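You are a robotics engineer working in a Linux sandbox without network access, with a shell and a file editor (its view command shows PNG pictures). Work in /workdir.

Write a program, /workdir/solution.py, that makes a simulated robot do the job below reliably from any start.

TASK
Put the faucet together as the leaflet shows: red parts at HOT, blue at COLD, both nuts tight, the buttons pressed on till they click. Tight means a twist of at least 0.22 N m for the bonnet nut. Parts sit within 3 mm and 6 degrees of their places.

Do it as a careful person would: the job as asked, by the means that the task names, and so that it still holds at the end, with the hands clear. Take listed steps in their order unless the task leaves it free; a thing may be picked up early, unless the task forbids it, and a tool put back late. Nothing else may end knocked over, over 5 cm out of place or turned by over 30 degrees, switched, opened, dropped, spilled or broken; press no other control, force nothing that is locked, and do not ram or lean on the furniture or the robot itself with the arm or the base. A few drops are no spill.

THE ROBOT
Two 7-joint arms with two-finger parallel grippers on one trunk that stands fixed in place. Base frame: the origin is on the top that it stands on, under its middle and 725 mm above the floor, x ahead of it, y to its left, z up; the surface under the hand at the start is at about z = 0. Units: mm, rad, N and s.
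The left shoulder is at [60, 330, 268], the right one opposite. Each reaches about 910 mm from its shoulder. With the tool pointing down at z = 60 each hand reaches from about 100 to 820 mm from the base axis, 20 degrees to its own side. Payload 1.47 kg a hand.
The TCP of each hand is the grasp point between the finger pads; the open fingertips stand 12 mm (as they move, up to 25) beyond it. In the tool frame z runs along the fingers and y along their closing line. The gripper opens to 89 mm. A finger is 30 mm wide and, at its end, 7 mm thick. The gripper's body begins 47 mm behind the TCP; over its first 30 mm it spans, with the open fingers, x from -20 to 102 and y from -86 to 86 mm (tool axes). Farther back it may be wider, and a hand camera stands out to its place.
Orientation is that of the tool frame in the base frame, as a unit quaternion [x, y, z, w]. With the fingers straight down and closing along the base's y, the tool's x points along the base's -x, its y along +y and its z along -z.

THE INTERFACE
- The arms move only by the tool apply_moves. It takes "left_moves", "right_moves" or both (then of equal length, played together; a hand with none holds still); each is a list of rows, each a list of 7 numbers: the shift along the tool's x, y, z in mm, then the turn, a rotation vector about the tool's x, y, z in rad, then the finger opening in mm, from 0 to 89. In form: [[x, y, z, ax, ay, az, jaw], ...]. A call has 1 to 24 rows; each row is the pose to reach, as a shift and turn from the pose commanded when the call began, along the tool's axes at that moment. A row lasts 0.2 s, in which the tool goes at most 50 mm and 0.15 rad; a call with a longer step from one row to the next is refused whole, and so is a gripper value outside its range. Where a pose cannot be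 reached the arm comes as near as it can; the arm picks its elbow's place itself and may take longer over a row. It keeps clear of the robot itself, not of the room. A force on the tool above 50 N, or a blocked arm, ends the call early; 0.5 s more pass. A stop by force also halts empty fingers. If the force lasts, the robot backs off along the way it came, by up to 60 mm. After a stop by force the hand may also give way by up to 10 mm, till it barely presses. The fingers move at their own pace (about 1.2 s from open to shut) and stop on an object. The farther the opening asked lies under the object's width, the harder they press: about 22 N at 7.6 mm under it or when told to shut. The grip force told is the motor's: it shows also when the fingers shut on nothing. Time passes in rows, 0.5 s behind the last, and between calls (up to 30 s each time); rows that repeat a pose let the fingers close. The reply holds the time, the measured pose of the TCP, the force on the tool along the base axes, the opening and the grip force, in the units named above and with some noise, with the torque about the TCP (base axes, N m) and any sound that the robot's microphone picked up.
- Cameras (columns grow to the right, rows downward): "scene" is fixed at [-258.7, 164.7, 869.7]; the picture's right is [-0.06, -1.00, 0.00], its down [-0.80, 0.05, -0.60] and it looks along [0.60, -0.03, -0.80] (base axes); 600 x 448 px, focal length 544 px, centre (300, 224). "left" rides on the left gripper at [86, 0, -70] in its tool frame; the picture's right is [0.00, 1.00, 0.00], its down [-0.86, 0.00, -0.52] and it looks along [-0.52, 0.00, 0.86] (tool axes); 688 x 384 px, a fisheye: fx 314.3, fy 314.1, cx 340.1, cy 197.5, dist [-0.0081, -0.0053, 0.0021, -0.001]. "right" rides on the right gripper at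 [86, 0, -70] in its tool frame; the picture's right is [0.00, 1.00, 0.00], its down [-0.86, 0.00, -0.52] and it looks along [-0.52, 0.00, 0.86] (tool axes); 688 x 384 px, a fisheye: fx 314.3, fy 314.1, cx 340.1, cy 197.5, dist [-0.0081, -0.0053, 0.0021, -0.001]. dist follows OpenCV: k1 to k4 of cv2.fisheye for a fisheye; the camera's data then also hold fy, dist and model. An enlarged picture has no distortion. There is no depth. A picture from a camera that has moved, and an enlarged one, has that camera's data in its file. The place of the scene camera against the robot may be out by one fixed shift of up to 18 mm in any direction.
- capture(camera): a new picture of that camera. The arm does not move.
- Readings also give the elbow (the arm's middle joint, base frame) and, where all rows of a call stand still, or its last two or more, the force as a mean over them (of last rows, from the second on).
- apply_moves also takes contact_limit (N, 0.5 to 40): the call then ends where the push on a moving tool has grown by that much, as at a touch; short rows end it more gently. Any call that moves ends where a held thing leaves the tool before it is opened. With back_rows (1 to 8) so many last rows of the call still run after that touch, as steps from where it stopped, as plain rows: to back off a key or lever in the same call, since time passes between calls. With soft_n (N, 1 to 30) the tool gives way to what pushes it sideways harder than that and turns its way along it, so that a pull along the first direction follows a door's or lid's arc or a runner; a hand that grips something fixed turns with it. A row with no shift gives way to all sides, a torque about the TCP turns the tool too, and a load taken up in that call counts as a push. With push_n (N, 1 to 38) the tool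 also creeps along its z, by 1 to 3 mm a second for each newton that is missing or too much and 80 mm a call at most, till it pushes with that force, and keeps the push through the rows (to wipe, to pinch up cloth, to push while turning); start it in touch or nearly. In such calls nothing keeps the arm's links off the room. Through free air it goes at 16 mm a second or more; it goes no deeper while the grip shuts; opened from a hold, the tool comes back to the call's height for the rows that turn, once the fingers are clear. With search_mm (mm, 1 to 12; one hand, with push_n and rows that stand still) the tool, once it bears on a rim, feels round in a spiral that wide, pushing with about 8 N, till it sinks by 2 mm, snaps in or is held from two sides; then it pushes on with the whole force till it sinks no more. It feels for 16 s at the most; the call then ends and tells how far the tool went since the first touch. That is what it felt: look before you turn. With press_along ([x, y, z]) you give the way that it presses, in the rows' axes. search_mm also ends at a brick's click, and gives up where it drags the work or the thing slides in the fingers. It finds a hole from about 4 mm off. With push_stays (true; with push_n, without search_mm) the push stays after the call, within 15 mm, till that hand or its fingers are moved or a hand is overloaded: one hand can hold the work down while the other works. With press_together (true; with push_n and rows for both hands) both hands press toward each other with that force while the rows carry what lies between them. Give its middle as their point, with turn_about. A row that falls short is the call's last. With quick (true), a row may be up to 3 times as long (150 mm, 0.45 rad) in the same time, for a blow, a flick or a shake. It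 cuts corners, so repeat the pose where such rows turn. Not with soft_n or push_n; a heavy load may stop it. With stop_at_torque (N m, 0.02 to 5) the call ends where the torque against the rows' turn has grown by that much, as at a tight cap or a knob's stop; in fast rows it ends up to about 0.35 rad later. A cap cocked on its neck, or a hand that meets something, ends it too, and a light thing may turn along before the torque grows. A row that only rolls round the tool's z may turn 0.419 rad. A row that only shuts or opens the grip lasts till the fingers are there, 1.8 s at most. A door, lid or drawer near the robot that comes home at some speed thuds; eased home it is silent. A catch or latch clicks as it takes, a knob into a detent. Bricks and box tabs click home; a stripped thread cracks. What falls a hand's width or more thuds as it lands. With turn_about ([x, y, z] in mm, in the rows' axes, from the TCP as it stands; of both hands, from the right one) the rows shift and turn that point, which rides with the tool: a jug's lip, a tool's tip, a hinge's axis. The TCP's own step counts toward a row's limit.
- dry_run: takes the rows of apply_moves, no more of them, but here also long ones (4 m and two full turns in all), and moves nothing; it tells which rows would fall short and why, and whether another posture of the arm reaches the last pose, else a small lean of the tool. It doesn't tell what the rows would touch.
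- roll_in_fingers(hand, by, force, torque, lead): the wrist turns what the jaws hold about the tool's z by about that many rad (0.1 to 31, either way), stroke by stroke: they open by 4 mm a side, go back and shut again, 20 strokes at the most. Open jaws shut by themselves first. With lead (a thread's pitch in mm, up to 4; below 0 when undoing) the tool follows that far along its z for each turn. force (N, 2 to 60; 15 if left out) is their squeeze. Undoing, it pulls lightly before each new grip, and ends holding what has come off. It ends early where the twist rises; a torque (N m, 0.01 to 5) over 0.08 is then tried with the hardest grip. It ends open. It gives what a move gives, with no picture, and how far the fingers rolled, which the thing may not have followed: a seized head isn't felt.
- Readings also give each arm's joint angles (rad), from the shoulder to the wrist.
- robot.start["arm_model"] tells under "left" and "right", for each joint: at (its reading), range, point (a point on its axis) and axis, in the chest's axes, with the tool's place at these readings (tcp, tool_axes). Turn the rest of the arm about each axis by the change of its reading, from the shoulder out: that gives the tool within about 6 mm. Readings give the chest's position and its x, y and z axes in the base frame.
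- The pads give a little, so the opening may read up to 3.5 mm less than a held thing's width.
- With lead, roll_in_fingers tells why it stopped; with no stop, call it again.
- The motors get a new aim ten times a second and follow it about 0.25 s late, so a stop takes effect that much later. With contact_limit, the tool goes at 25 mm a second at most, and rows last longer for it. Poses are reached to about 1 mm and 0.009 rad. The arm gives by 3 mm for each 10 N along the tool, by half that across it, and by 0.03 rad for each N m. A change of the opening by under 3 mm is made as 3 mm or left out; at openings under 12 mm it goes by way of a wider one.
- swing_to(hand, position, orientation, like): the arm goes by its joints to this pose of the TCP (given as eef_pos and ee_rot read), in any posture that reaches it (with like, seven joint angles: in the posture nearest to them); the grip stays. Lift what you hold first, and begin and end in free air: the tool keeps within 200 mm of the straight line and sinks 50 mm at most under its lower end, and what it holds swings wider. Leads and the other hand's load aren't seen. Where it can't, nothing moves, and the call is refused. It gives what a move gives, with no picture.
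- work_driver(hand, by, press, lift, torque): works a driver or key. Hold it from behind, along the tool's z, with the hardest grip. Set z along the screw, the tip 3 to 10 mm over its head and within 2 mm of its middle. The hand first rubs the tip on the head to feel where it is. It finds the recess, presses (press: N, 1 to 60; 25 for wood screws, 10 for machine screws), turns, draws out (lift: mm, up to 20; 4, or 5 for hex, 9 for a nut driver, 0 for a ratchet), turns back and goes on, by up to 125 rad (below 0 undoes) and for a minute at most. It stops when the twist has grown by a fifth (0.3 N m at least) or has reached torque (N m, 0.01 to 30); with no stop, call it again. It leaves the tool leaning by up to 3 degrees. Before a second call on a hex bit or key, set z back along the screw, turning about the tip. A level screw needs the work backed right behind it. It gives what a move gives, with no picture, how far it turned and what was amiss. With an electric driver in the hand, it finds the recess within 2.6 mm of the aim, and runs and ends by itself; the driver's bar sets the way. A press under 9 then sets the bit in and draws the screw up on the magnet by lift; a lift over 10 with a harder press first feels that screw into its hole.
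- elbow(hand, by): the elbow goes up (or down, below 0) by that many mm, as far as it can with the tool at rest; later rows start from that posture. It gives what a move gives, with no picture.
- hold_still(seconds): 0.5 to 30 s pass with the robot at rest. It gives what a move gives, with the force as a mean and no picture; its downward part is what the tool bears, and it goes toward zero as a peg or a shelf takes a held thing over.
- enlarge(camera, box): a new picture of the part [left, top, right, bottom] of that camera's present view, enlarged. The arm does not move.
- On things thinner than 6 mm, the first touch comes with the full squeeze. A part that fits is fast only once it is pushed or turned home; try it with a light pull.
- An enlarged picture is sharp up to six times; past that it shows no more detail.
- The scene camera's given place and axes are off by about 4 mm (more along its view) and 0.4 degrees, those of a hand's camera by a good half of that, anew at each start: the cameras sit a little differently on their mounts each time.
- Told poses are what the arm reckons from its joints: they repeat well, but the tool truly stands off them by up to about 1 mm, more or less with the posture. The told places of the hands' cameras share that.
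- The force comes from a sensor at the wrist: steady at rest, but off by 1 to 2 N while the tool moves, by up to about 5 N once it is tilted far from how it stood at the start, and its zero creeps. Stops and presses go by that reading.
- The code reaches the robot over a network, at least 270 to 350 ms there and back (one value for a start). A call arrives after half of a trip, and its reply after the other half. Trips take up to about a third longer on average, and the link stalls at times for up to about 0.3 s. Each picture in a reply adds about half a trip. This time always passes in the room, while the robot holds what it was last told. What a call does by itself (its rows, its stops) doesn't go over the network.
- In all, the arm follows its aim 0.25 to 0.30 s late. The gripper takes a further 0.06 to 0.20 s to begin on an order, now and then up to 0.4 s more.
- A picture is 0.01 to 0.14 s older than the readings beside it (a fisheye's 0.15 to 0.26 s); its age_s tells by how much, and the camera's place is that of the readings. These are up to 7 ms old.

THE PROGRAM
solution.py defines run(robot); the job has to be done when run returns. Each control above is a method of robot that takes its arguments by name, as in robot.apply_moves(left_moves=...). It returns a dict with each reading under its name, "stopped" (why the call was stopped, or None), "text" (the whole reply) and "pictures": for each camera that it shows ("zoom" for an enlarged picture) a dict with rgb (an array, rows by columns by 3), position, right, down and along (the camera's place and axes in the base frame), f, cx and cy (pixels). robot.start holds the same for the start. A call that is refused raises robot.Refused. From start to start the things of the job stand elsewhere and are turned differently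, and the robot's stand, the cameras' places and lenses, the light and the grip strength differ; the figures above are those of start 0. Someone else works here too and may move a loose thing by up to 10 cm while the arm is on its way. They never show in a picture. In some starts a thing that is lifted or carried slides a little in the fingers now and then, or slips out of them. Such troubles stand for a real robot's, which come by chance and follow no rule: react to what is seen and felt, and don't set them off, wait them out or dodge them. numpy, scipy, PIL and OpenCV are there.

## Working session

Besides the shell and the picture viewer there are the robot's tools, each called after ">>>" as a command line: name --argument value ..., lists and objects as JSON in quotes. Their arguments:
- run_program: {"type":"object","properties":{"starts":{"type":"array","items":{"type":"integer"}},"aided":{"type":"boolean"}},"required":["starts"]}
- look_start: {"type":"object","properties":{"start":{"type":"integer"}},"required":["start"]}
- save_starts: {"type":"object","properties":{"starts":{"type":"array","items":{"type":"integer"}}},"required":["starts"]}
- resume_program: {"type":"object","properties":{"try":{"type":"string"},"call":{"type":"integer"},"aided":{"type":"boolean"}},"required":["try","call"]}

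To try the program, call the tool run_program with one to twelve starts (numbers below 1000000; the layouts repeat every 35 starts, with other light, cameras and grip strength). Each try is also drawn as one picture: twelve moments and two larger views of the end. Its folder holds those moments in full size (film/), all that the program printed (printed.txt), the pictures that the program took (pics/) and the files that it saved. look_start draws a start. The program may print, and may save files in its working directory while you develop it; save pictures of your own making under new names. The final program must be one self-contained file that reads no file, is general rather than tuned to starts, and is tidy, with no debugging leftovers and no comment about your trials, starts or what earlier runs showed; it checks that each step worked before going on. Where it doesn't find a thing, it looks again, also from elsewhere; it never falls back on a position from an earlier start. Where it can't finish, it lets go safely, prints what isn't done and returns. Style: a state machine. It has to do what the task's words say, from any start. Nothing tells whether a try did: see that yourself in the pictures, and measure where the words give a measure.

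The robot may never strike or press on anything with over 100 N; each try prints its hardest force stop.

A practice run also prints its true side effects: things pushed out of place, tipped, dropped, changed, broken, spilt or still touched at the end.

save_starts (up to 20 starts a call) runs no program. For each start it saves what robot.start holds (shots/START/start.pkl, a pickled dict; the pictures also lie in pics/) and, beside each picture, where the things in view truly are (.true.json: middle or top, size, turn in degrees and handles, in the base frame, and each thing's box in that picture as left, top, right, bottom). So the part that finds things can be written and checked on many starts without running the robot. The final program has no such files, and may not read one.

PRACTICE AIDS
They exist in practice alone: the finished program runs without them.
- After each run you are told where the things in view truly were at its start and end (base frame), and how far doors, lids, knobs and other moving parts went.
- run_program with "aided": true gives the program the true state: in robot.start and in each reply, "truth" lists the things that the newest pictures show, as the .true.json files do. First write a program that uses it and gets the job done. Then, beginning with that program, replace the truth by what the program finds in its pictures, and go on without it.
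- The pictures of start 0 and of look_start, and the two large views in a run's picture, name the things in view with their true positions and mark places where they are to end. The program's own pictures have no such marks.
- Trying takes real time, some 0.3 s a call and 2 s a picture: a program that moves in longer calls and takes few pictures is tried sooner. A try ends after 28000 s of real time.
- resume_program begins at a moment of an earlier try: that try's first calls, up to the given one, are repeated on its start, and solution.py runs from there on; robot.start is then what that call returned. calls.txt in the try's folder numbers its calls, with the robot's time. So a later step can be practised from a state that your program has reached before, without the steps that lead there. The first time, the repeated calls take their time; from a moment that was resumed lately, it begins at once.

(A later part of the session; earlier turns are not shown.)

View /workdir/pics/a.png

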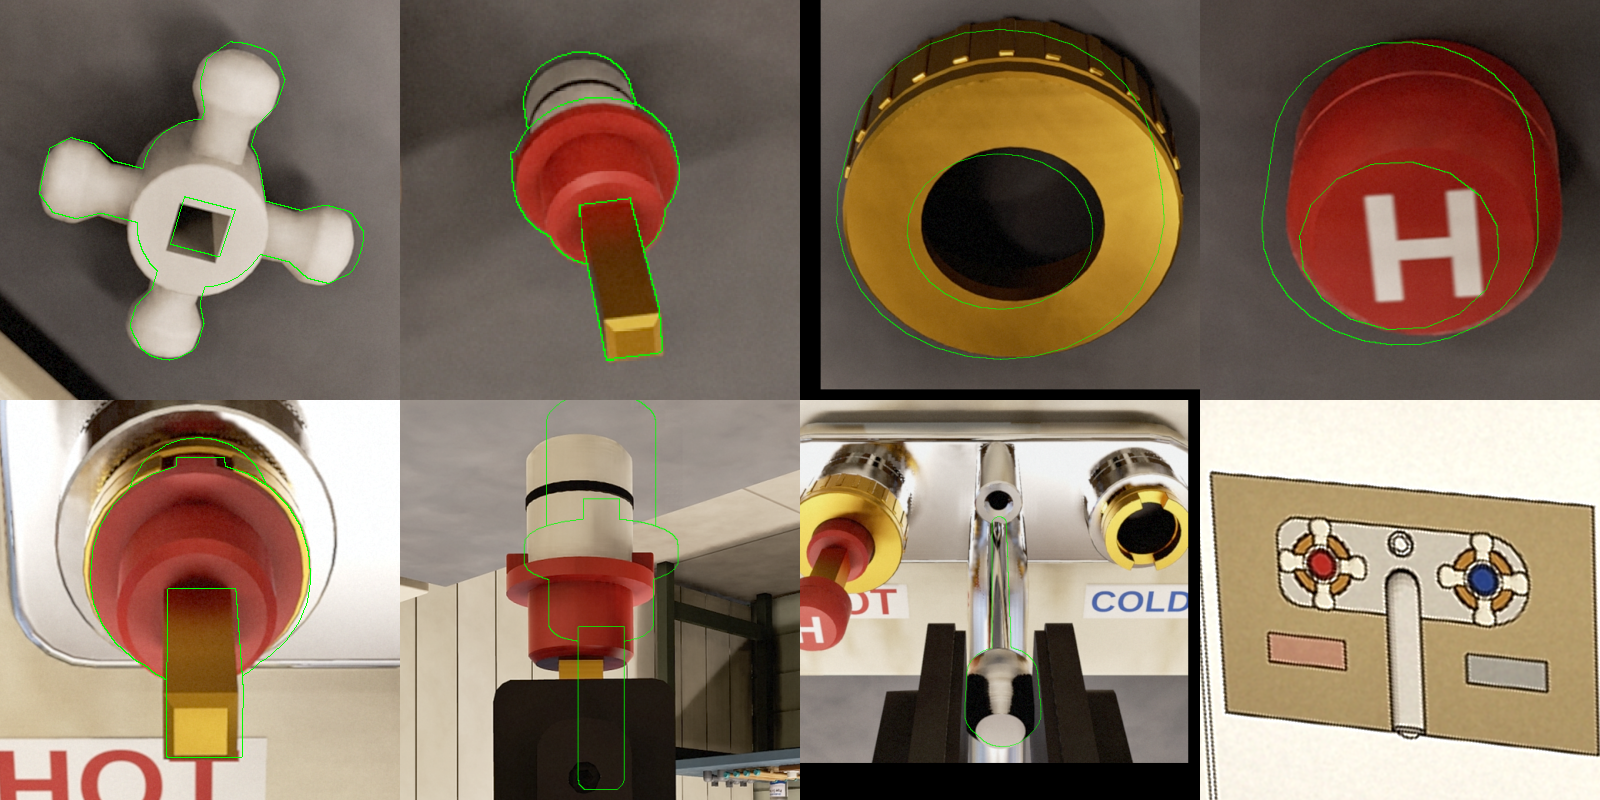

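```bash
cd /workdir/dev; ls -la; cat p1_geom.py
```

```text
total 104
drwxr-xr-x 2 agent agent 4096 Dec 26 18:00 .
drwxr-xr-x 7 agent agent 4096 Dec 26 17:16 ..
-rw-r--r-- 1 agent agent 4492 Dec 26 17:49 base0.py
-rw-r--r-- 1 agent agent  983 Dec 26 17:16 e1.py
-rw-r--r-- 1 agent agent 1098 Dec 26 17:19 e2.py
-rw-r--r-- 1 agent agent 2176 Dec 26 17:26 e3.py
-rw-r--r-- 1 agent agent  366 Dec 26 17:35 e4.py
-rw-r--r-- 1 agent agent 1271 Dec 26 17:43 e5.py
-rw-r--r-- 1 agent agent 1841 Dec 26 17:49 e6.py
-rw-r--r-- 1 agent agent 1947 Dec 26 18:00 lib.py
-rw-r--r-- 1 agent agent 5872 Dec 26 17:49 p1_geom.py
-rw-r--r-- 1 agent agent 2263 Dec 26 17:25 p2_kin.py
-rw-r--r-- 1 agent agent 6960 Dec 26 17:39 p3_survey.py
-rw-r--r-- 1 agent agent 1504 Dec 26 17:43 p4_fine.py
-rw-r--r-- 1 agent agent 4165 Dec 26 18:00 p5_parts.py
-rw-r--r-- 1 agent agent 2442 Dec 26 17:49 s19.py
-rw-r--r-- 1 agent agent  554 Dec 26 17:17 sheet.py
-rw-r--r-- 1 agent agent 1390 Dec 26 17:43 t_cal.py
-rw-r--r-- 1 agent agent  696 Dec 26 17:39 t_survey.py
-rw-r--r-- 1 agent agent 1038 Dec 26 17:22 util.py
-rw-r--r-- 1 agent agent 2106 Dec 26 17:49 x_common.py
import math

import cv2
import numpy as np
from scipy import ndimage
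from scipy.optimize import least_squares
from scipy.spatial.transform import Rotation

# --------------------------------------------------------------------------
# Sizes of the things (mm). The faucet's frame lies between its seats, x along the spout.
# --------------------------------------------------------------------------

BOARD_TOP, BOARD_HALF, BOARD_MIDDLE = 40.0, (75.0, 115.0), (25.0, 0.0)
LABEL_AHEAD, LABEL_HALF = 52.0, (12.0, 26.0)
SEAT_OFFSET, SEAT_TOP, SEAT_BORE = 50.8, 80.2, 10.5
BLOCK_TOP, BLOCK_HALF, BLOCK_HOLE, BLOCK_ROD = 24.0, (70.0, 55.0), (40.0, -27.0), (0.0, 30.0)
LEAFLET_HALF, LEAFLET_TOP = (96.5, 210.0), 265.0

# --------------------------------------------------------------------------
# Geometry (mm and rad; base frame unless told otherwise)
# --------------------------------------------------------------------------

UP = np.array([0.0, 0.0, 1.0])
QUARTER = math.pi / 2


def wrap(angle, period=2 * math.pi):
    return (angle + period / 2) % period - period / 2


def turn(vector):
    """The rotation matrix of a rotation vector."""
    return cv2.Rodrigues(np.asarray(vector, float))[0]


def rotvec(matrix):
    return Rotation.from_matrix(matrix).as_rotvec()


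def spin(angle):
    return turn([0.0, 0.0, angle])


def heading(angle):
    return np.array([math.cos(angle), math.sin(angle), 0.0])


def bearing(vector):
    return math.atan2(vector[1], vector[0])


def unit(vector):
    return vector / np.linalg.norm(vector, axis=-1, keepdims=True)


def at_height(point, z):
    return np.array([point[0], point[1], z], float)


def apart(a, b):
    """The level distance between two points."""
    return math.hypot(a[0] - b[0], a[1] - b[1])


def pointing_down(yaw, pitch=0.0):
    """Tool axes with the camera's side toward yaw; pitch swings the tips that way."""
    return spin(yaw) @ np.diag([1.0, -1.0, -1.0]) @ turn([0.0, pitch, 0.0])


def yaw_of(axes):
    return bearing(axes[:, 1]) + QUARTER


def circle(radius, z, angles):
    angles = np.asarray(angles, float)
    return np.column_stack([radius * np.cos(angles), radius * np.sin(angles),
                            np.full(len(angles), float(z))])


def around(count):
    return np.arange(count) * 2 * math.pi / count


class Frame:
    """The place and yaw of a thing that stands on the table."""

    def __init__(self, origin, yaw):
        self.origin, self.yaw, self.axes = np.array(origin, float), float(yaw), spin(yaw)

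    def world(self, points):
        return self.origin + np.asarray(points, float) @ self.axes.T

    def local(self, points):
        return (np.asarray(points, float) - self.origin) @ self.axes

    def local_grid(self):
        x, y = np.meshgrid(GRID_X - self.origin[0], GRID_Y - self.origin[1], indexing="ij")
        return x * self.axes[0, 0] + y * self.axes[1, 0], x * self.axes[0, 1] + y * self.axes[1, 1]


class View:
    """A picture with its camera's pose and lens."""

    def __init__(self, picture, position=None, axes=None):
        self.rgb = np.asarray(picture["rgb"])
        self.position = np.array(picture["position"] if position is None else position, float)
        self.axes = camera_axes(picture) if axes is None else axes
        self.focal = np.array([picture["f"], picture.get("fy", picture["f"])], float)
        self.centre = np.array([picture["cx"], picture["cy"]], float) - 0.5
        self.bend = picture["dist"] if picture.get("model") == "fisheye" else None
        self.size = np.array(self.rgb.shape[1::-1])

    def _stretch(self, angle):
        return 1 + sum(k * angle ** (2 * i + 2) for i, k in enumerate(self.bend))

    def project(self, points):
        local = (np.asarray(points, float) - self.position) @ self.axes
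        side, depth = local[..., :2], local[..., 2:]
        if self.bend is None:
            return self.centre + self.focal * side / np.maximum(depth, 1e-3)
        radius = np.linalg.norm(side, axis=-1, keepdims=True) + 1e-9
        angle = np.arctan2(radius, depth)
        return self.centre + self.focal * side / radius * angle * self._stretch(np.minimum(angle, 1.4))

    def rays(self, pixels):
        side = (np.asarray(pixels, float) - self.centre) / self.focal
        if self.bend is None:
            depth = np.ones(side.shape[:-1] + (1,))
        else:
            radius = np.linalg.norm(side, axis=-1, keepdims=True) + 1e-9
            angle = radius
            for _ in range(4):
                angle = radius / self._stretch(angle)
            side, depth = side / radius * np.sin(angle), np.cos(angle)
        return unit(np.concatenate([side, depth], -1)) @ self.axes.T

    def on_level(self, pixels, z):
        """Where the rays of these pixels meet the level plane at height z."""
        rays = self.rays(pixels)
        return self.position + rays * (z - self.position[2]) / np.minimum(rays[..., 2:], -0.02)

    def shows(self, pixels, margin=0.0):
        return np.all((pixels >= margin) & (pixels <= self.size - 1 - margin), axis=-1)

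    def scale(self, point):
        """Pixels to the mm at a point."""
        offset = np.asarray(point, float) - self.position
        return self.focal[0] / (offset @ self.axes[:, 2] if self.bend is None else np.linalg.norm(offset))


def camera_axes(picture):
    axes = np.column_stack([picture[key] for key in ("right", "down", "along")])
    return Rotation.from_matrix(axes).as_matrix()


def sample(image, pixels):
    """The image's values at pixel positions of any shape."""
    flat = np.asarray(pixels, np.float32).reshape(-1, 2)
    count = len(flat)
    flat = np.resize(flat, (-(-count // 1024), 1024, 2))
    values = cv2.remap(image, flat, None, cv2.INTER_LINEAR, borderMode=cv2.BORDER_REPLICATE)
    return values.reshape((-1,) + image.shape[2:])[:count].reshape(np.shape(pixels)[:-1] + image.shape[2:])
```

```bash
cd /workdir/dev; cat p2_kin.py p3_survey.py
```

```text
class Chain:
    """An arm's kinematics, for judging reach and posture."""

    def __init__(self, model, chest, shoulder_sign):
        self.zero = np.array(model["at"], float)
        self.limits = np.array(model["range"], float)
        self.points = np.array(model["point"], float) + chest
        self.axes = unit(np.array(model["axis"], float))
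        self.tcp = np.array(model["tcp"], float) + chest
        self.tool = Rotation.from_matrix(np.array(model["tool_axes"], float).T).as_matrix()
        self.shoulder = self.points[0]
        self.sign = shoulder_sign

    def forward(self, joints):
        """The joints' points and axes, the TCP and the tool's axes."""
        rotation, shift = np.eye(3), np.zeros(3)
        points, axes = np.empty((7, 3)), np.empty((7, 3))
        for i in range(7):
            points[i], axes[i] = rotation @ self.points[i] + shift, rotation @ self.axes[i]
            rotation = rotation @ turn(self.axes[i] * (joints[i] - self.zero[i]))
            shift = points[i] - rotation @ self.points[i]
        return points, axes, rotation @ self.tcp + shift, rotation @ self.tool

    def posture(self, position, tool, seed=None):
        """Elbow-up joint angles that reach the pose with some range to spare, or None."""
        if seed is None:
            outward = bearing(position - self.shoulder)
            seed = [-self.sign * outward, 0.0, 0.0, 2.1, 0.0, 1.0,
                    self.sign * wrap(yaw_of(tool) - outward)]
        joints = np.array(seed, float)
        free = [0, 1, 3, 4, 5, 6]
        for _ in range(40):
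            points, axes, tcp, now = self.forward(joints)
            error = np.concatenate([position - tcp, 200 * cv2.Rodrigues(tool @ now.T)[0].ravel()])
            if np.abs(error).max() < 0.3:
                break
            jacobian = np.hstack([np.cross(axes, tcp - points), 200 * axes])[free].T
            step = jacobian.T @ np.linalg.solve(jacobian @ jacobian.T + 25 * np.eye(6), error)
            joints[free] += step * min(1.0, 0.4 / np.abs(step).max())
        else:
            return None
        spare = np.minimum(joints - self.limits[:, 0], self.limits[:, 1] - joints)
        return joints if spare.min() > 0.06 and spare[6] > 0.2 and joints[3] > 0.62 else None


# --------------------------------------------------------------------------
# Finding things in wide pictures
# --------------------------------------------------------------------------

CELL = 4.0
GRID_X, GRID_Y = np.arange(-160.0, 1000.0, CELL), np.arange(-760.0, 760.0, CELL)


class Colours:
    """Masks of the job's colours in a view, judged against the grey of the table top."""

    def __init__(self, view, grey=None):
        self.view = view
        rgb = cv2.GaussianBlur(view.rgb.astype(np.float32), (0, 0), 0.6)
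        self.grey = table_grey(rgb) if grey is None else grey
        tone = self.grey.mean()
        cast = (self.grey - tone) * np.minimum(1, rgb.mean(-1, keepdims=True) / tone)
        self.level = np.maximum(rgb - cast, 0) / tone
        self.hue, self.chroma, self.value = cv2.split(cv2.cvtColor(self.level, cv2.COLOR_RGB2HSV))
        hue, chroma, value = self.hue, self.chroma, self.value
        self.red = ((hue < 14) | (hue > 335)) & (chroma > 0.42) & (value > 0.4)
        self.blue = (hue > 200) & (hue < 250) & (chroma > 0.42) & (value > 0.4)
        self.brass = (hue > 20) & (hue < 70) & (value > 0.45) & (
            (chroma > 0.55) | ((chroma > 0.25) & (hue > 45) & (value > 2)))
        self.white = (chroma < 0.25) & (value > 1.55)
        self.wood = (hue > 20) & (hue < 60) & (chroma > 0.2) & (value > 1.3)
        self.light = value > 1.55
        self.table = (chroma < 0.3) & (value < 1.55)
        self.seen = cv2.erode(cv2.dilate((value > 0.42).astype(np.uint8), np.ones((9, 9))), np.ones((17, 17))) > 0


def table_grey(rgb):
    pixels = rgb[::4, ::4].reshape(-1, 3)
    top, low = pixels.max(1), pixels.min(1)
    plain = pixels[(low > 35) & (top < 150) & (top - low < 0.3 * top)]
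    return np.median(plain, 0).astype(np.float32) if len(plain) > 50 else np.full(3, 85, np.float32)


def plan_view(looks, mask, z, blend=np.nanmean):
    """A map of the level z: in how many of the views a mask holds there; nan where none sees."""
    points = np.dstack([*np.meshgrid(GRID_X, GRID_Y, indexing="ij"), np.full((len(GRID_X), len(GRID_Y)), z)])
    layers = []
    for look in looks:
        pixels = look.view.project(points)
        layer = sample(mask(look).astype(np.float32), pixels)
        layer[~(look.view.shows(pixels) & (sample(look.seen.astype(np.uint8), pixels) > 0))] = np.nan
        layers.append(layer)
    layers = np.array(layers)
    unseen = np.isnan(layers).all(0)
    layers[:, unseen] = 0
    return np.where(unseen, np.nan, blend(layers, axis=0))


def best_placing(terms, yaws, extent, allowed=None):
    """The score, place and yaw at which a pattern suits the maps best.

    Each term is (map, zone, weight); zone(x, y) tells which points of the thing's
    own frame belong to it."""
    steps = np.arange(-int(extent / CELL), int(extent / CELL) + 1) * CELL
    dx, dy = np.meshgrid(steps, steps, indexing="ij")
    maps = [np.nan_to_num(chart, nan=0.4).astype(np.float32) for chart, _, _ in terms]
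    best = (-np.inf, None, None)
    for yaw in yaws:
        x, y = dx * math.cos(yaw) + dy * math.sin(yaw), dy * math.cos(yaw) - dx * math.sin(yaw)
        score = 0.0
        for chart, (_, zone, weight) in zip(maps, terms):
            kernel = zone(x, y).astype(np.float32)
            score = score + weight * cv2.filter2D(chart, -1, kernel / kernel.sum(), borderType=cv2.BORDER_CONSTANT)
        if allowed is not None:
            score = np.where(allowed, score, -np.inf)
        i, j = np.unravel_index(np.argmax(score), score.shape)
        if score[i, j] > best[0]:
            best = (float(score[i, j]), np.array([GRID_X[i], GRID_Y[j], 0.0]), yaw)
    return best


def find_placing(terms, yaws, extent, allowed=None):
    step = yaws[1] - yaws[0]
    _, _, yaw = best_placing(terms, yaws, extent, allowed)
    score, place, yaw = best_placing(terms, yaw + step * np.linspace(-0.75, 0.75, 7), extent, allowed)
    return score, Frame(place, yaw)


def within(x, y, half, middle=(0.0, 0.0), grow=0.0):
    return (np.abs(x - middle[0]) < half[0] + grow) & (np.abs(y - middle[1]) < half[1] + grow)


def near(point, radius):
    return np.hypot(GRID_X[:, None] - point[0], GRID_Y[None, :] - point[1]) < radius


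def find_faucet(looks):
    """The faucet's frame and the side (1 or -1, along its y) that is labelled HOT."""
    light = plan_view(looks, lambda c: c.light, BOARD_TOP)
    labels = {colour: plan_view(looks, mask, BOARD_TOP) for colour, mask in (
        ("red", lambda c: c.light & (c.level[..., 0] > 1.2 * c.level[..., 1]) & ((c.hue < 20) | (c.hue > 320))),
        ("blue", lambda c: c.level[..., 2] > 1.08 * c.level[..., 0]))}
    seats = plan_view(looks, lambda c: c.brass, SEAT_TOP)

    def board(x, y, grow):
        return within(x, y, BOARD_HALF, BOARD_MIDDLE, grow)

    score, frame = find_placing([
        (light, lambda x, y: board(x, y, 0) & ~board(x, y, -16), 1.0),
        (light, lambda x, y: board(x, y, 16) & ~board(x, y, 0), -1.0),
        (light, lambda x, y: board(x, y, 0), 0.5),
        (seats, lambda x, y: np.abs(np.hypot(x, np.abs(y) - SEAT_OFFSET) - 13) < 4, 0.5),
    ], around(45), 175)
    if score < 1.0:
        return None
    evidence = 0.0
    for side in (1, -1):
        x, y = frame.local_grid()
        zone = within(x, y, LABEL_HALF, (LABEL_AHEAD, side * SEAT_OFFSET))
        evidence += side * np.nansum((labels["red"] - labels["blue"])[zone])
    return frame, 1 if evidence > 0 else -1


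def find_block(looks, allowed):
    light = plan_view(looks, lambda c: c.light, BLOCK_TOP)
    wood = plan_view(looks, lambda c: c.wood, BLOCK_TOP, np.nanmax)

    def block(x, y, grow):
        return within(x, y, BLOCK_HALF, grow=grow)

    score, frame = find_placing([
        (wood, lambda x, y: block(x, y, 0), 0.3),
        (light, lambda x, y: block(x, y, 0), 0.5),
        (light, lambda x, y: block(x, y, 0) & ~block(x, y, -12), 0.5),
        (light, lambda x, y: block(x, y, 14) & ~block(x, y, 0), -1.0),
        (light, lambda x, y: np.hypot(np.abs(x) - BLOCK_HOLE[0], y - BLOCK_HOLE[1]) < 9, -0.3),
    ], around(45), 110, allowed)
    return frame if score > 0.6 else None


def find_leaflet(looks, faucet):
    """The frame of the leaflet's stand; its x points the way that the page faces."""
    light = plan_view(looks, lambda c: ~c.table, 0.0, np.nanmin)
    depth, half = LEAFLET_HALF

    def front(x, y, grow):
        return within(x, y, (depth / 2, half), (depth / 2, 0), grow)

    x, y = faucet.local_grid()
    score, frame = find_placing([
        (light, lambda x, y: front(x, y, 0) & (x > depth - 20), 1.0),
        (light, lambda x, y: front(x, y, 16) & (x > depth) & (np.abs(y) < half), -1.0),
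        (light, lambda x, y: front(x, y, 0) & (np.abs(y) > half - 24), 0.5),
        (light, lambda x, y: front(x, y, 24) & (np.abs(y) > half), -0.5),
    ], faucet.yaw + np.radians(np.arange(-48, 49, 6)), 270, (x < -100) & (np.hypot(x, y) < 520))
    return frame if score > 0.6 else None
```

```bash
cd /workdir/dev; cat p4_fine.py p5_parts.py lib.py util.py
```

```text
# --------------------------------------------------------------------------
# Measuring in enlarged pictures
# --------------------------------------------------------------------------

def find_bore(view, guess, radius, span):
    """The middle of the level, dark opening in a brass rim near the guess, or None."""
    rgb = cv2.GaussianBlur(view.rgb.astype(np.float32), (0, 0), 1.0)
    glow = np.sqrt(np.maximum(rgb[..., 0] - 0.5 * rgb[..., 2], 0) + 6)
    spokes = circle(1.0, 0.0, around(72))
    steps = np.arange(-span, span + 0.1, 0.5)
    middles = guess + np.dstack([*np.meshgrid(steps, steps), np.zeros((len(steps), len(steps)))]).reshape(-1, 3)
    inner, outer = (sample(glow, view.project(middles[:, None] + r * spokes)) for r in (radius - 1, radius + 1))
    middle = middles[np.argmax(np.minimum(outer - inner, 4).mean(1))]
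    radii = radius + np.arange(-1.5, 1.51, 0.1)
    for _ in range(2):
        slope = np.gradient(sample(glow, view.project(middle + spokes[:, None] * radii[:, None])), axis=1)
        peak = np.maximum(slope - 0.6 * slope.max(1, keepdims=True), 0) + 1e-9
        edge = peak @ radii / peak.sum(1)
        fit = least_squares(lambda p: spokes[:, :2] @ p[:2] + p[2] - edge, [0, 0, radius],
                            loss="cauchy", f_scale=0.1)
        middle = middle + [fit.x[0], fit.x[1], 0]
    find_bore.info = fit.x[2], np.mean(np.abs(fit.fun) < 0.3)
    return middle if np.mean(np.abs(fit.fun) < 0.3) > 0.55 and abs(fit.x[2] - radius) < 0.8 else None


# --------------------------------------------------------------------------
# The parts' shapes, and fitting them to pictures. A part's frame has its origin
# in the middle of its foot and z along its axis.
# --------------------------------------------------------------------------

def lathe(*profile, sides=28):
    """Points of a convex body of revolution, from (radius, z) pairs."""
    return np.vstack([circle(radius, z, around(sides)) for radius, z in profile])


def cuboid(low, high):
    return np.array([[x, y, z] for x in (low[0], high[0]) for y in (low[1], high[1])
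                     for z in (low[2], high[2])], float)


def handle_arms():
    level = turn([0.0, QUARTER, 0.0])
    pieces = (lathe((4.5, 9), (4.5, 19), sides=12), lathe((4.5, 17), (6.5, 21), (6.5, 25), (4.0, 28), sides=12))
    return [("white", (piece @ level.T + 17.0 * UP) @ spin(yaw).T) for yaw in around(4) for piece in pieces]


class Shape:
    """Convex pieces with their colours, and flat marks as (colour, points, side that shows)."""

    def __init__(self, pieces, marks=()):
        self.pieces, self.marks = pieces, marks
        self.points = np.vstack([points for _, points in pieces])
        self.height = self.points[:, 2].max()
        self.radius = np.hypot(self.points[:, 0], self.points[:, 1]).max()
        self.middle = self.height / 2 * UP
        self.size = np.linalg.norm(self.points - self.middle, axis=1).max()


SHAPES = {
    "cartridge": Shape([
        ("white", lathe((9.0, 0), (10.0, 1), (10.0, 20.5))),
        ("white", lathe((10.0, 20.5), (10.0, 24))),
        ("paint", cuboid((-3, 10, 20.5), (3, 13.7, 24))),
        ("paint", cuboid((-3, -13.7, 20.5), (3, -10, 24))),
        ("paint", lathe((14.0, 24), (14.0, 27.5))),
        ("paint", lathe((9.5, 27.5), (9.5, 39), (8.5, 40))),
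        ("brass", np.vstack([cuboid((-4, -4, 40), (4, 4, 67.5)), cuboid((-3, -3, 68), (3, 3, 68.7))]))]),
    "nut": Shape([("brass", lathe((19.0, 0), (19.0, 12), (18.2, 14.5)))],
                 [("any", circle(10.6, 14.5, around(28)), 1), ("any", circle(17.0, 0, around(28)), -1)]),
    "handle": Shape([("white", lathe((11.0, 0), (11.0, 24)))] + handle_arms(),
                    [("dark", cuboid((-4.3, -4.3, 24), (4.3, 4.3, 24)), 1),
                     ("dark", cuboid((-4.3, -4.3, 0), (4.3, 4.3, 0)), -1)]),
    "button": Shape([("paint", lathe((9.5, 0), (9.5, 10), (7.8, 12)))],
                    [("any", circle(6.8, 12, around(16)), 1)]),
    "rod": Shape([("metal", lathe((2.0, 0), (2.0, 63), sides=12)),
                  ("metal", lathe((2.0, 62), (7.0, 66), (7.0, 77), (5.0, 80)))]),
}


class Pose:
    def __init__(self, origin, axes):
        self.origin, self.axes = np.array(origin, float), np.array(axes, float)

    def world(self, points):
        return self.origin + np.asarray(points, float) @ self.axes.T

    def local(self, points):
        return (np.asarray(points, float) - self.origin) @ self.axes

    def carrying(self, inner):
        return Pose(self.world(inner.origin), self.axes @ inner.axes)

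    def inverse(self):
        return Pose(-self.origin @ self.axes, self.axes.T)

    def moved(self, shift):
        return Pose(self.origin + shift, self.axes)


def draw_hull(canvas, pixels, value):
    hull = cv2.convexHull(np.round(np.clip(pixels, -2000, 4000) * 16).astype(np.int32))
    cv2.fillConvexPoly(canvas, hull, value, cv2.LINE_8, 4)


def render(shape, pose, view):
    """The part's picture as numbers of LABELS, 0 around it."""
    canvas = np.zeros(view.rgb.shape[:2], np.uint8)
    eye = pose.local(view.position)

    def depth(piece):
        middle = piece[1].mean(0)
        level = round(abs(middle[2] - eye[2]), 1)
        return level, np.linalg.norm(middle - eye)

    for colour, points in sorted(shape.pieces, key=depth, reverse=True):
        draw_hull(canvas, view.project(pose.world(points)), LABELS[colour])
    for colour, points, side in shape.marks:
        if side * (eye[2] - points[0, 2]) > 0:
            draw_hull(canvas, view.project(pose.world(points)), LABELS[colour])
    return canvas


LABELS = {"white": 1, "paint": 2, "brass": 3, "dark": 4, "metal": 5, "any": 6}


import glob,pickle,json,sys,os
from util import load
for _f in sorted(glob.glob('/workdir/dev/p[0-9]_*.py')): exec(compile(open(_f).read(),_f,'exec'))
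from PIL import Image
np.set_printoptions(precision=2,suppress=True,linewidth=200)
def truth(k):
    T={}
    for c in ['scene','left','right']:
        for t in json.load(open(f'/workdir/shots/{k}/pics/000_{c}.true.json'))['things']: T[(t['name'],tuple(t['centre']))]=t
    return list(T.values())
def save(name,im): Image.fromarray(im).save('/workdir/pics/'+name+'.png')
def tile(ims,cols):
    h=max(i.shape[0] for i in ims);w=max(i.shape[1] for i in ims)
    S=np.zeros((h*((len(ims)+cols-1)//cols),w*cols,3),np.uint8)
    for i,m in enumerate(ims):
        if m.ndim==2: m=np.dstack([m]*3)
        S[i//cols*h:i//cols*h+m.shape[0],i%cols*w:i%cols*w+m.shape[1]]=m
    return S
def survey_views(k):
    d=(glob.glob(f'/workdir/runs/006_start{k}')+glob.glob(f'/workdir/runs/007_start{k}'))[0]
    s=pickle.load(open(f'/workdir/shots/{k}/start.pkl','rb'))
    return [View(s['pictures'][c]) for c in('left','right')]+[View(load(sorted(glob.glob(d+f'/pics/*_{c}.png'))[-1])) for c in('left','right')]
def corrected(v,p):
    w=View.__new__(View); w.__dict__=dict(v.__dict__); p=np.array(p); w.position=v.position+v.axes@p[:3]; w.axes=v.axes@turn(p[3:6]); return w
def draw(v,im,P,col=(0,255,0),closed=True):
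    cv2.polylines(im,[np.round(v.project(P)*16).astype(np.int32)],closed,col,1,cv2.LINE_AA,4)
CAL0=[2.08,-1.26,-0.66,0,np.radians(.09),0]; F0=Frame([376.08,48.54,0],np.radians(135.1))
CAL19=[-1.1989, 1.807, 2.8013, 0.0063, -0.0028, -0.001]; F19=Frame([375.3,49.74,0],2.3557)
def outline(im,lab,col=(0,255,0)):
    e=(lab!=np.roll(lab,1,0))|(lab!=np.roll(lab,1,1)); im=im.copy(); im[e]=col; return im
def crop(im,u,h):
    x,y=int(u[0]),int(u[1]); p=cv2.copyMakeBorder(im,h,h,h,h,cv2.BORDER_CONSTANT); return p[y:y+2*h,x:x+2*h]
def gam(im,g=.7): return (255*(im/255.)**g).astype(np.uint8)
import json, numpy as np, cv2
from PIL import Image
def load(path):
    path=path.replace('.png','')
    p=json.load(open(path+'.json'))
    for k in('position','right','down','along'): p[k]=np.array(p[k],float)
    p['rgb']=np.array(Image.open(path+'.png').convert('RGB')); return p
def ray(p,u):
    x=(u[0]-p['cx'])/p['f']; y=(u[1]-p['cy'])/p.get('fy',p['f'])
    if p.get('model')=='fisheye':
        td=np.hypot(x,y); th=td; k=p['dist']
        for i in range(8): th=td/(1+k[0]*th**2+k[1]*th**4+k[2]*th**6+k[3]*th**8)
        d=np.sin(th)*(x*p['right']+y*p['down'])/td+np.cos(th)*p['along']
    else: d=x*p['right']+y*p['down']+p['along']
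    return d/np.linalg.norm(d)
def tri(obs):
    A=np.zeros((3,3));b=np.zeros(3)
    for p,u in obs:
        d=ray(p,u);M=np.eye(3)-np.outer(d,d);A+=M;b+=M@p['position']
    X=np.linalg.solve(A,b)
    return X.round(1),[round(float(np.linalg.norm(np.cross(X-p['position'],ray(p,u)))),1) for p,u in obs]
def onz(p,u,z):
    d=ray(p,u);return (p['position']+d*(z-p['position'][2])/d[2]).round(1)
```

```bash
cd /workdir/dev; cat base0.py x_common.py t_survey.py; ls ../runs
```

```text
import math, pickle, time
import numpy as np, cv2
from scipy.spatial.transform import Rotation as Rot

def down(yaw, tilt=0.0):
    """tool pointing down, its x axis (camera side) along yaw (deg)"""
    a=math.radians(yaw)
    x=np.array([math.cos(a),math.sin(a),0]); z=np.array([0,0,-1.0])
    return np.column_stack([x,np.cross(z,x),z])@Rot.from_rotvec([0,math.radians(tilt),0]).as_matrix()

class Hand:
    def __init__(s,robot,name):
        s.r=robot; s.n=name; s.read(robot.start); s.sync(); s.jaw=s.w
    def read(s,r):
        n=s.n; s.last=r
        s.p=np.array(r[n+'_eef_pos'],float); s.R=Rot.from_quat(r[n+'_ee_rot']).as_matrix()
        s.w=r[n+'_width']; s.f=np.array(r[n+'_wrist_force']); s.t=np.array(r[n+'_torque']); s.q=np.array(r[n+'_joint angles']); s.g=r[n+'_finger_force']
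    def sync(s):
        s.cp=s.p.copy(); s.cR=s.R.copy()
    def show(s,tag=''):
        print(tag,s.n,'t',s.last['time_s'],'p',s.p,'yaw %.1f'%math.degrees(math.atan2(s.R[1,0],s.R[0,0])),'z',s.R[:,2].round(3),'w',s.w,'g',s.g,'f',s.f,'T',s.t,(s.last["stopped"] or "")[:90])
    def swing(s,p,R,like=None):
        kw={} if like is None else {'like':list(map(float,like))}
        r=s.r.swing_to(hand=s.n,position=list(map(float,p)),orientation=Rot.from_matrix(R).as_quat().tolist(),**kw)
        s.read(r); s.cp=np.array(p,float); s.cR=R.copy(); return r
    def az(s,p):
        return math.atan2(p[1]-(330 if s.n=='left' else -330),p[0]-60)
    def extra(s,r):
        std=('time_s','left_','right_','chest','left joints','right joints')
        return [l for l in r['text'].split('\n') if not l.startswith(std)]
    def go(s,p=None,R=None,jaw=None,step=40,astep=0.14,hold=0,tag='',quiet=False,**kw):
        p=s.cp if p is None else np.array(p,float); R=s.cR if R is None else R
        if jaw is not None: s.jaw=jaw
        yaw=lambda R: math.atan2(R[1,1],R[0,1])+math.pi/2
        wrap=lambda a:(a+math.pi)%(2*math.pi)-math.pi
        sg=1 if s.n=='left' else -1
        dy=wrap(yaw(R)-yaw(s.cR)); 
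        q7=sg*s.q[6]+dy-wrap(s.az(p)-s.az(s.cp))
        if q7>math.pi: dy-=2*math.pi
        if q7<-math.pi: dy+=2*math.pi
        Rz=lambda a:Rot.from_rotvec([0,0,a]).as_matrix()
        rest=Rot.from_matrix((Rz(dy)@s.cR).T@R).as_rotvec()
        n=max(1,math.ceil(max(np.linalg.norm(p-s.cp)/step,(abs(dy)+np.linalg.norm(rest))/astep)))
        path=[(s.cp+(p-s.cp)*k/n,Rz(dy*k/n)@s.cR@Rot.from_rotvec(rest*k/n).as_matrix()) for k in range(1,n+1)]
        path+=[path[-1]]*hold
        while path:
            part,path=path[:20],path[20:]
            rows=[[float(v) for v in [*(s.cR.T@(a-s.cp)),*Rot.from_matrix(s.cR.T@b).as_rotvec(),s.jaw]] for a,b in part]
            r=s.r.apply_moves(**{s.n+'_moves':rows},**kw); s.read(r)
            s.cp,s.cR=part[-1]
            err=np.linalg.norm(s.p-s.cp); ae=Rot.from_matrix(s.cR.T@s.R).magnitude()
            if not quiet or r['stopped']: s.show(tag); 
            if s.extra(r) and not r["stopped"]: print('   ',s.extra(r))
            if r['stopped'] or 'push_n' in kw or 'soft_n' in kw or err>6 or ae>0.05: s.sync(); break
        return r
    def exact(s,p,R,n=2):
        for i in range(n):
            s.go(s.cp+np.array(p)-s.p,R@s.R.T@s.cR,tag='fix',hold=1)

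def project(pic,P):
    d=np.asarray(P,float)-pic['position']
    x,y,z=d@pic['right'],d@pic['down'],d@pic['along']
    if pic.get('model')=='fisheye':
        r=np.hypot(x,y)+1e-12; th=np.arctan2(r,z); k=pic['dist']
        td=th*(1+k[0]*th**2+k[1]*th**4+k[2]*th**6+k[3]*th**8)
        return np.stack([pic['cx']+pic['f']*td*x/r,pic['cy']+pic['fy']*td*y/r],-1)
    return np.stack([pic['cx']+pic['f']*x/z,pic['cy']+pic['f']*y/z],-1)

def cam_of(h,start):
    pic=dict(start['pictures'][h.n]); p0=np.array(start[h.n+'_eef_pos']); R0=Rot.from_quat(start[h.n+'_ee_rot']).as_matrix()
    M=h.R@R0.T
    pic['position']=h.p+M@(pic['position']-p0)
    for k in('right','down','along'): pic[k]=M@pic[k]
    return pic
def zoom(h,P,half):
    c=cam_of(h,globals().get('S0',h.r.start)); u=project(c,P); d=np.linalg.norm(np.array(P)-c['position']); s=314*half/d
    s=min(s,190);u=np.clip(u,[s,s],[688-s,384-s]);box=[int(u[0]-s),int(u[1]-s),int(u[0]+s),int(u[1]+s)]
    r=h.r.enlarge(camera=h.n,box=box); return r['pictures']['zoom']

def view(h,P,yaw,dist=150,half=30,off=0):
    """put the camera axis through P at that distance"""
    R=down(yaw); c=np.array([86,0,-70.]); a=np.array([-0.518,0,0.855])
    h.go(np.array(P)-R@(c+a*dist+np.array([off,0,0])),R); return zoom(h,P,half)
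CAM=np.array([86,0,-70.]); 
def setup(robot):
    L=Hand(robot,'left'); Rr=Hand(robot,'right')
    for h,sg in((L,1),(Rr,-1)):
        h.c=Chain(globals().get('S0',robot.start)['arm_model'][h.n],np.array([0,0,268.]),sg)
    return L,Rr
def sw(h,p,R):
    p=np.array(p,float); q=h.c.posture(p,R); t=h.last['time_s']
    try: h.swing(p,R,q)
    except h.r.Refused as e: print('refused',p,e); return False
    print('swing',h.n,'dt %.1f'%(h.last['time_s']-t),'err',(h.p-p).round(1),rotvec(R.T@h.R).round(3),'dq',None if q is None else (h.q-q).round(2),h.last['stopped'] or '',h.extra(h.last) or '')
    return True
def lookat(h,P,C):
    P=np.array(P,float);C=np.array(C,float); a=unit(P-C); 
    R=pointing_down(bearing(-a),math.radians(31.2)-math.acos(-a[2]))
    return sw(h,C-R@CAM,R)
def calibrate(h,F,yaws):
    obs=[]
    for yaw,z in yaws:
        sw(h,F.world([0,0,z]),pointing_down(F.yaw+math.radians(yaw))); v=View(zoom(h,F.world([0,0,81]),78))
        for sg in(1,-1):
            m=find_bore(v,F.world([0,sg*50.8,80.5]),10.5,9)
            if m is not None: obs.append((v,sg,v.project(m)))
    def res(p):
        G=Frame([p[6],p[7],0],p[8]); r=[]
        for v,sg,u in obs:
            w=View.__new__(View); w.__dict__=dict(v.__dict__); w.position=v.position+v.axes@p[:3]; w.axes=v.axes@turn(p[3:6])
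            P=G.world([0,sg*50.8,80.5]); r+=list((w.project(P)-u)/w.scale(P)/0.15)
        return np.array(r+list(p[:3]/2)+list(p[3:6]/0.004))
    f=least_squares(res,[0]*6+[*F.origin[:2],F.yaw],x_scale=[1]*3+[.005]*3+[1,1,.01]); print('cal',f.x.round(4).tolist(),len(obs),np.abs(f.fun[:-6]*.15).max())
    return Frame([*f.x[6:8],0],f.x[8])
def tr(h,name,cam=None):
    r=h.r.capture(camera=cam or h.n)
    print('   truth',[(t['name'],t['centre'],t['yaw'],t['tilt']) for t in r['truth'] if name in t['name'] and apart(t['centre'],h.p)<70])
def pick(h,P,yaw,z,w,name):
    R=down(yaw); sw(h,[P[0],P[1],220],R); h.go([P[0],P[1],z+60],jaw=w,hold=2,quiet=True); h.go([P[0],P[1],z],contact_limit=6,step=5,tag='down')
    h.go(jaw=0,tag='shut'); h.go([P[0],P[1],220],step=20,quiet=True); tr(h,name)
from lib import *
import time
for k in range(20):
    t=time.time(); L=[Colours(v) for v in survey_views(k)]; T={x['name']:x for x in truth(k)}
    F,hot=find_faucet(L); B=find_block(L,near(F.origin,600)&~near(F.world([25,0,0]),120)); Lf=find_leaflet(L,F)
    tl=T['leaflet']; tr=T['pop-up rod']
    print(k,'F',F.origin[:2],round(math.degrees(wrap(F.yaw))),hot,'| rod err',B.world([*BLOCK_ROD,0])[:2]-tr['centre'][:2],round(math.degrees(wrap(B.yaw-math.radians(tr['yaw'])))),'| leaf err',Lf.origin[:2]-tl['centre'][:2],round(math.degrees(wrap(Lf.yaw+QUARTER-math.radians(tl['yaw'])))),'inF',F.local(Lf.origin)[:2].round(),'back',F.local(Lf.world([[-96,-210,0],[-96,210,0]]))[:,0].min().round())
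002_start0
003_start0
004_start0
005_start0
006_start0
006_start1
006_start10
006_start11
006_start2
006_start3
006_start4
006_start5
006_start6
006_start7
006_start8
006_start9
007_start12
007_start13
007_start14
007_start15
007_start16
007_start17
007_start18
007_start19
008_start19
009_start19
```

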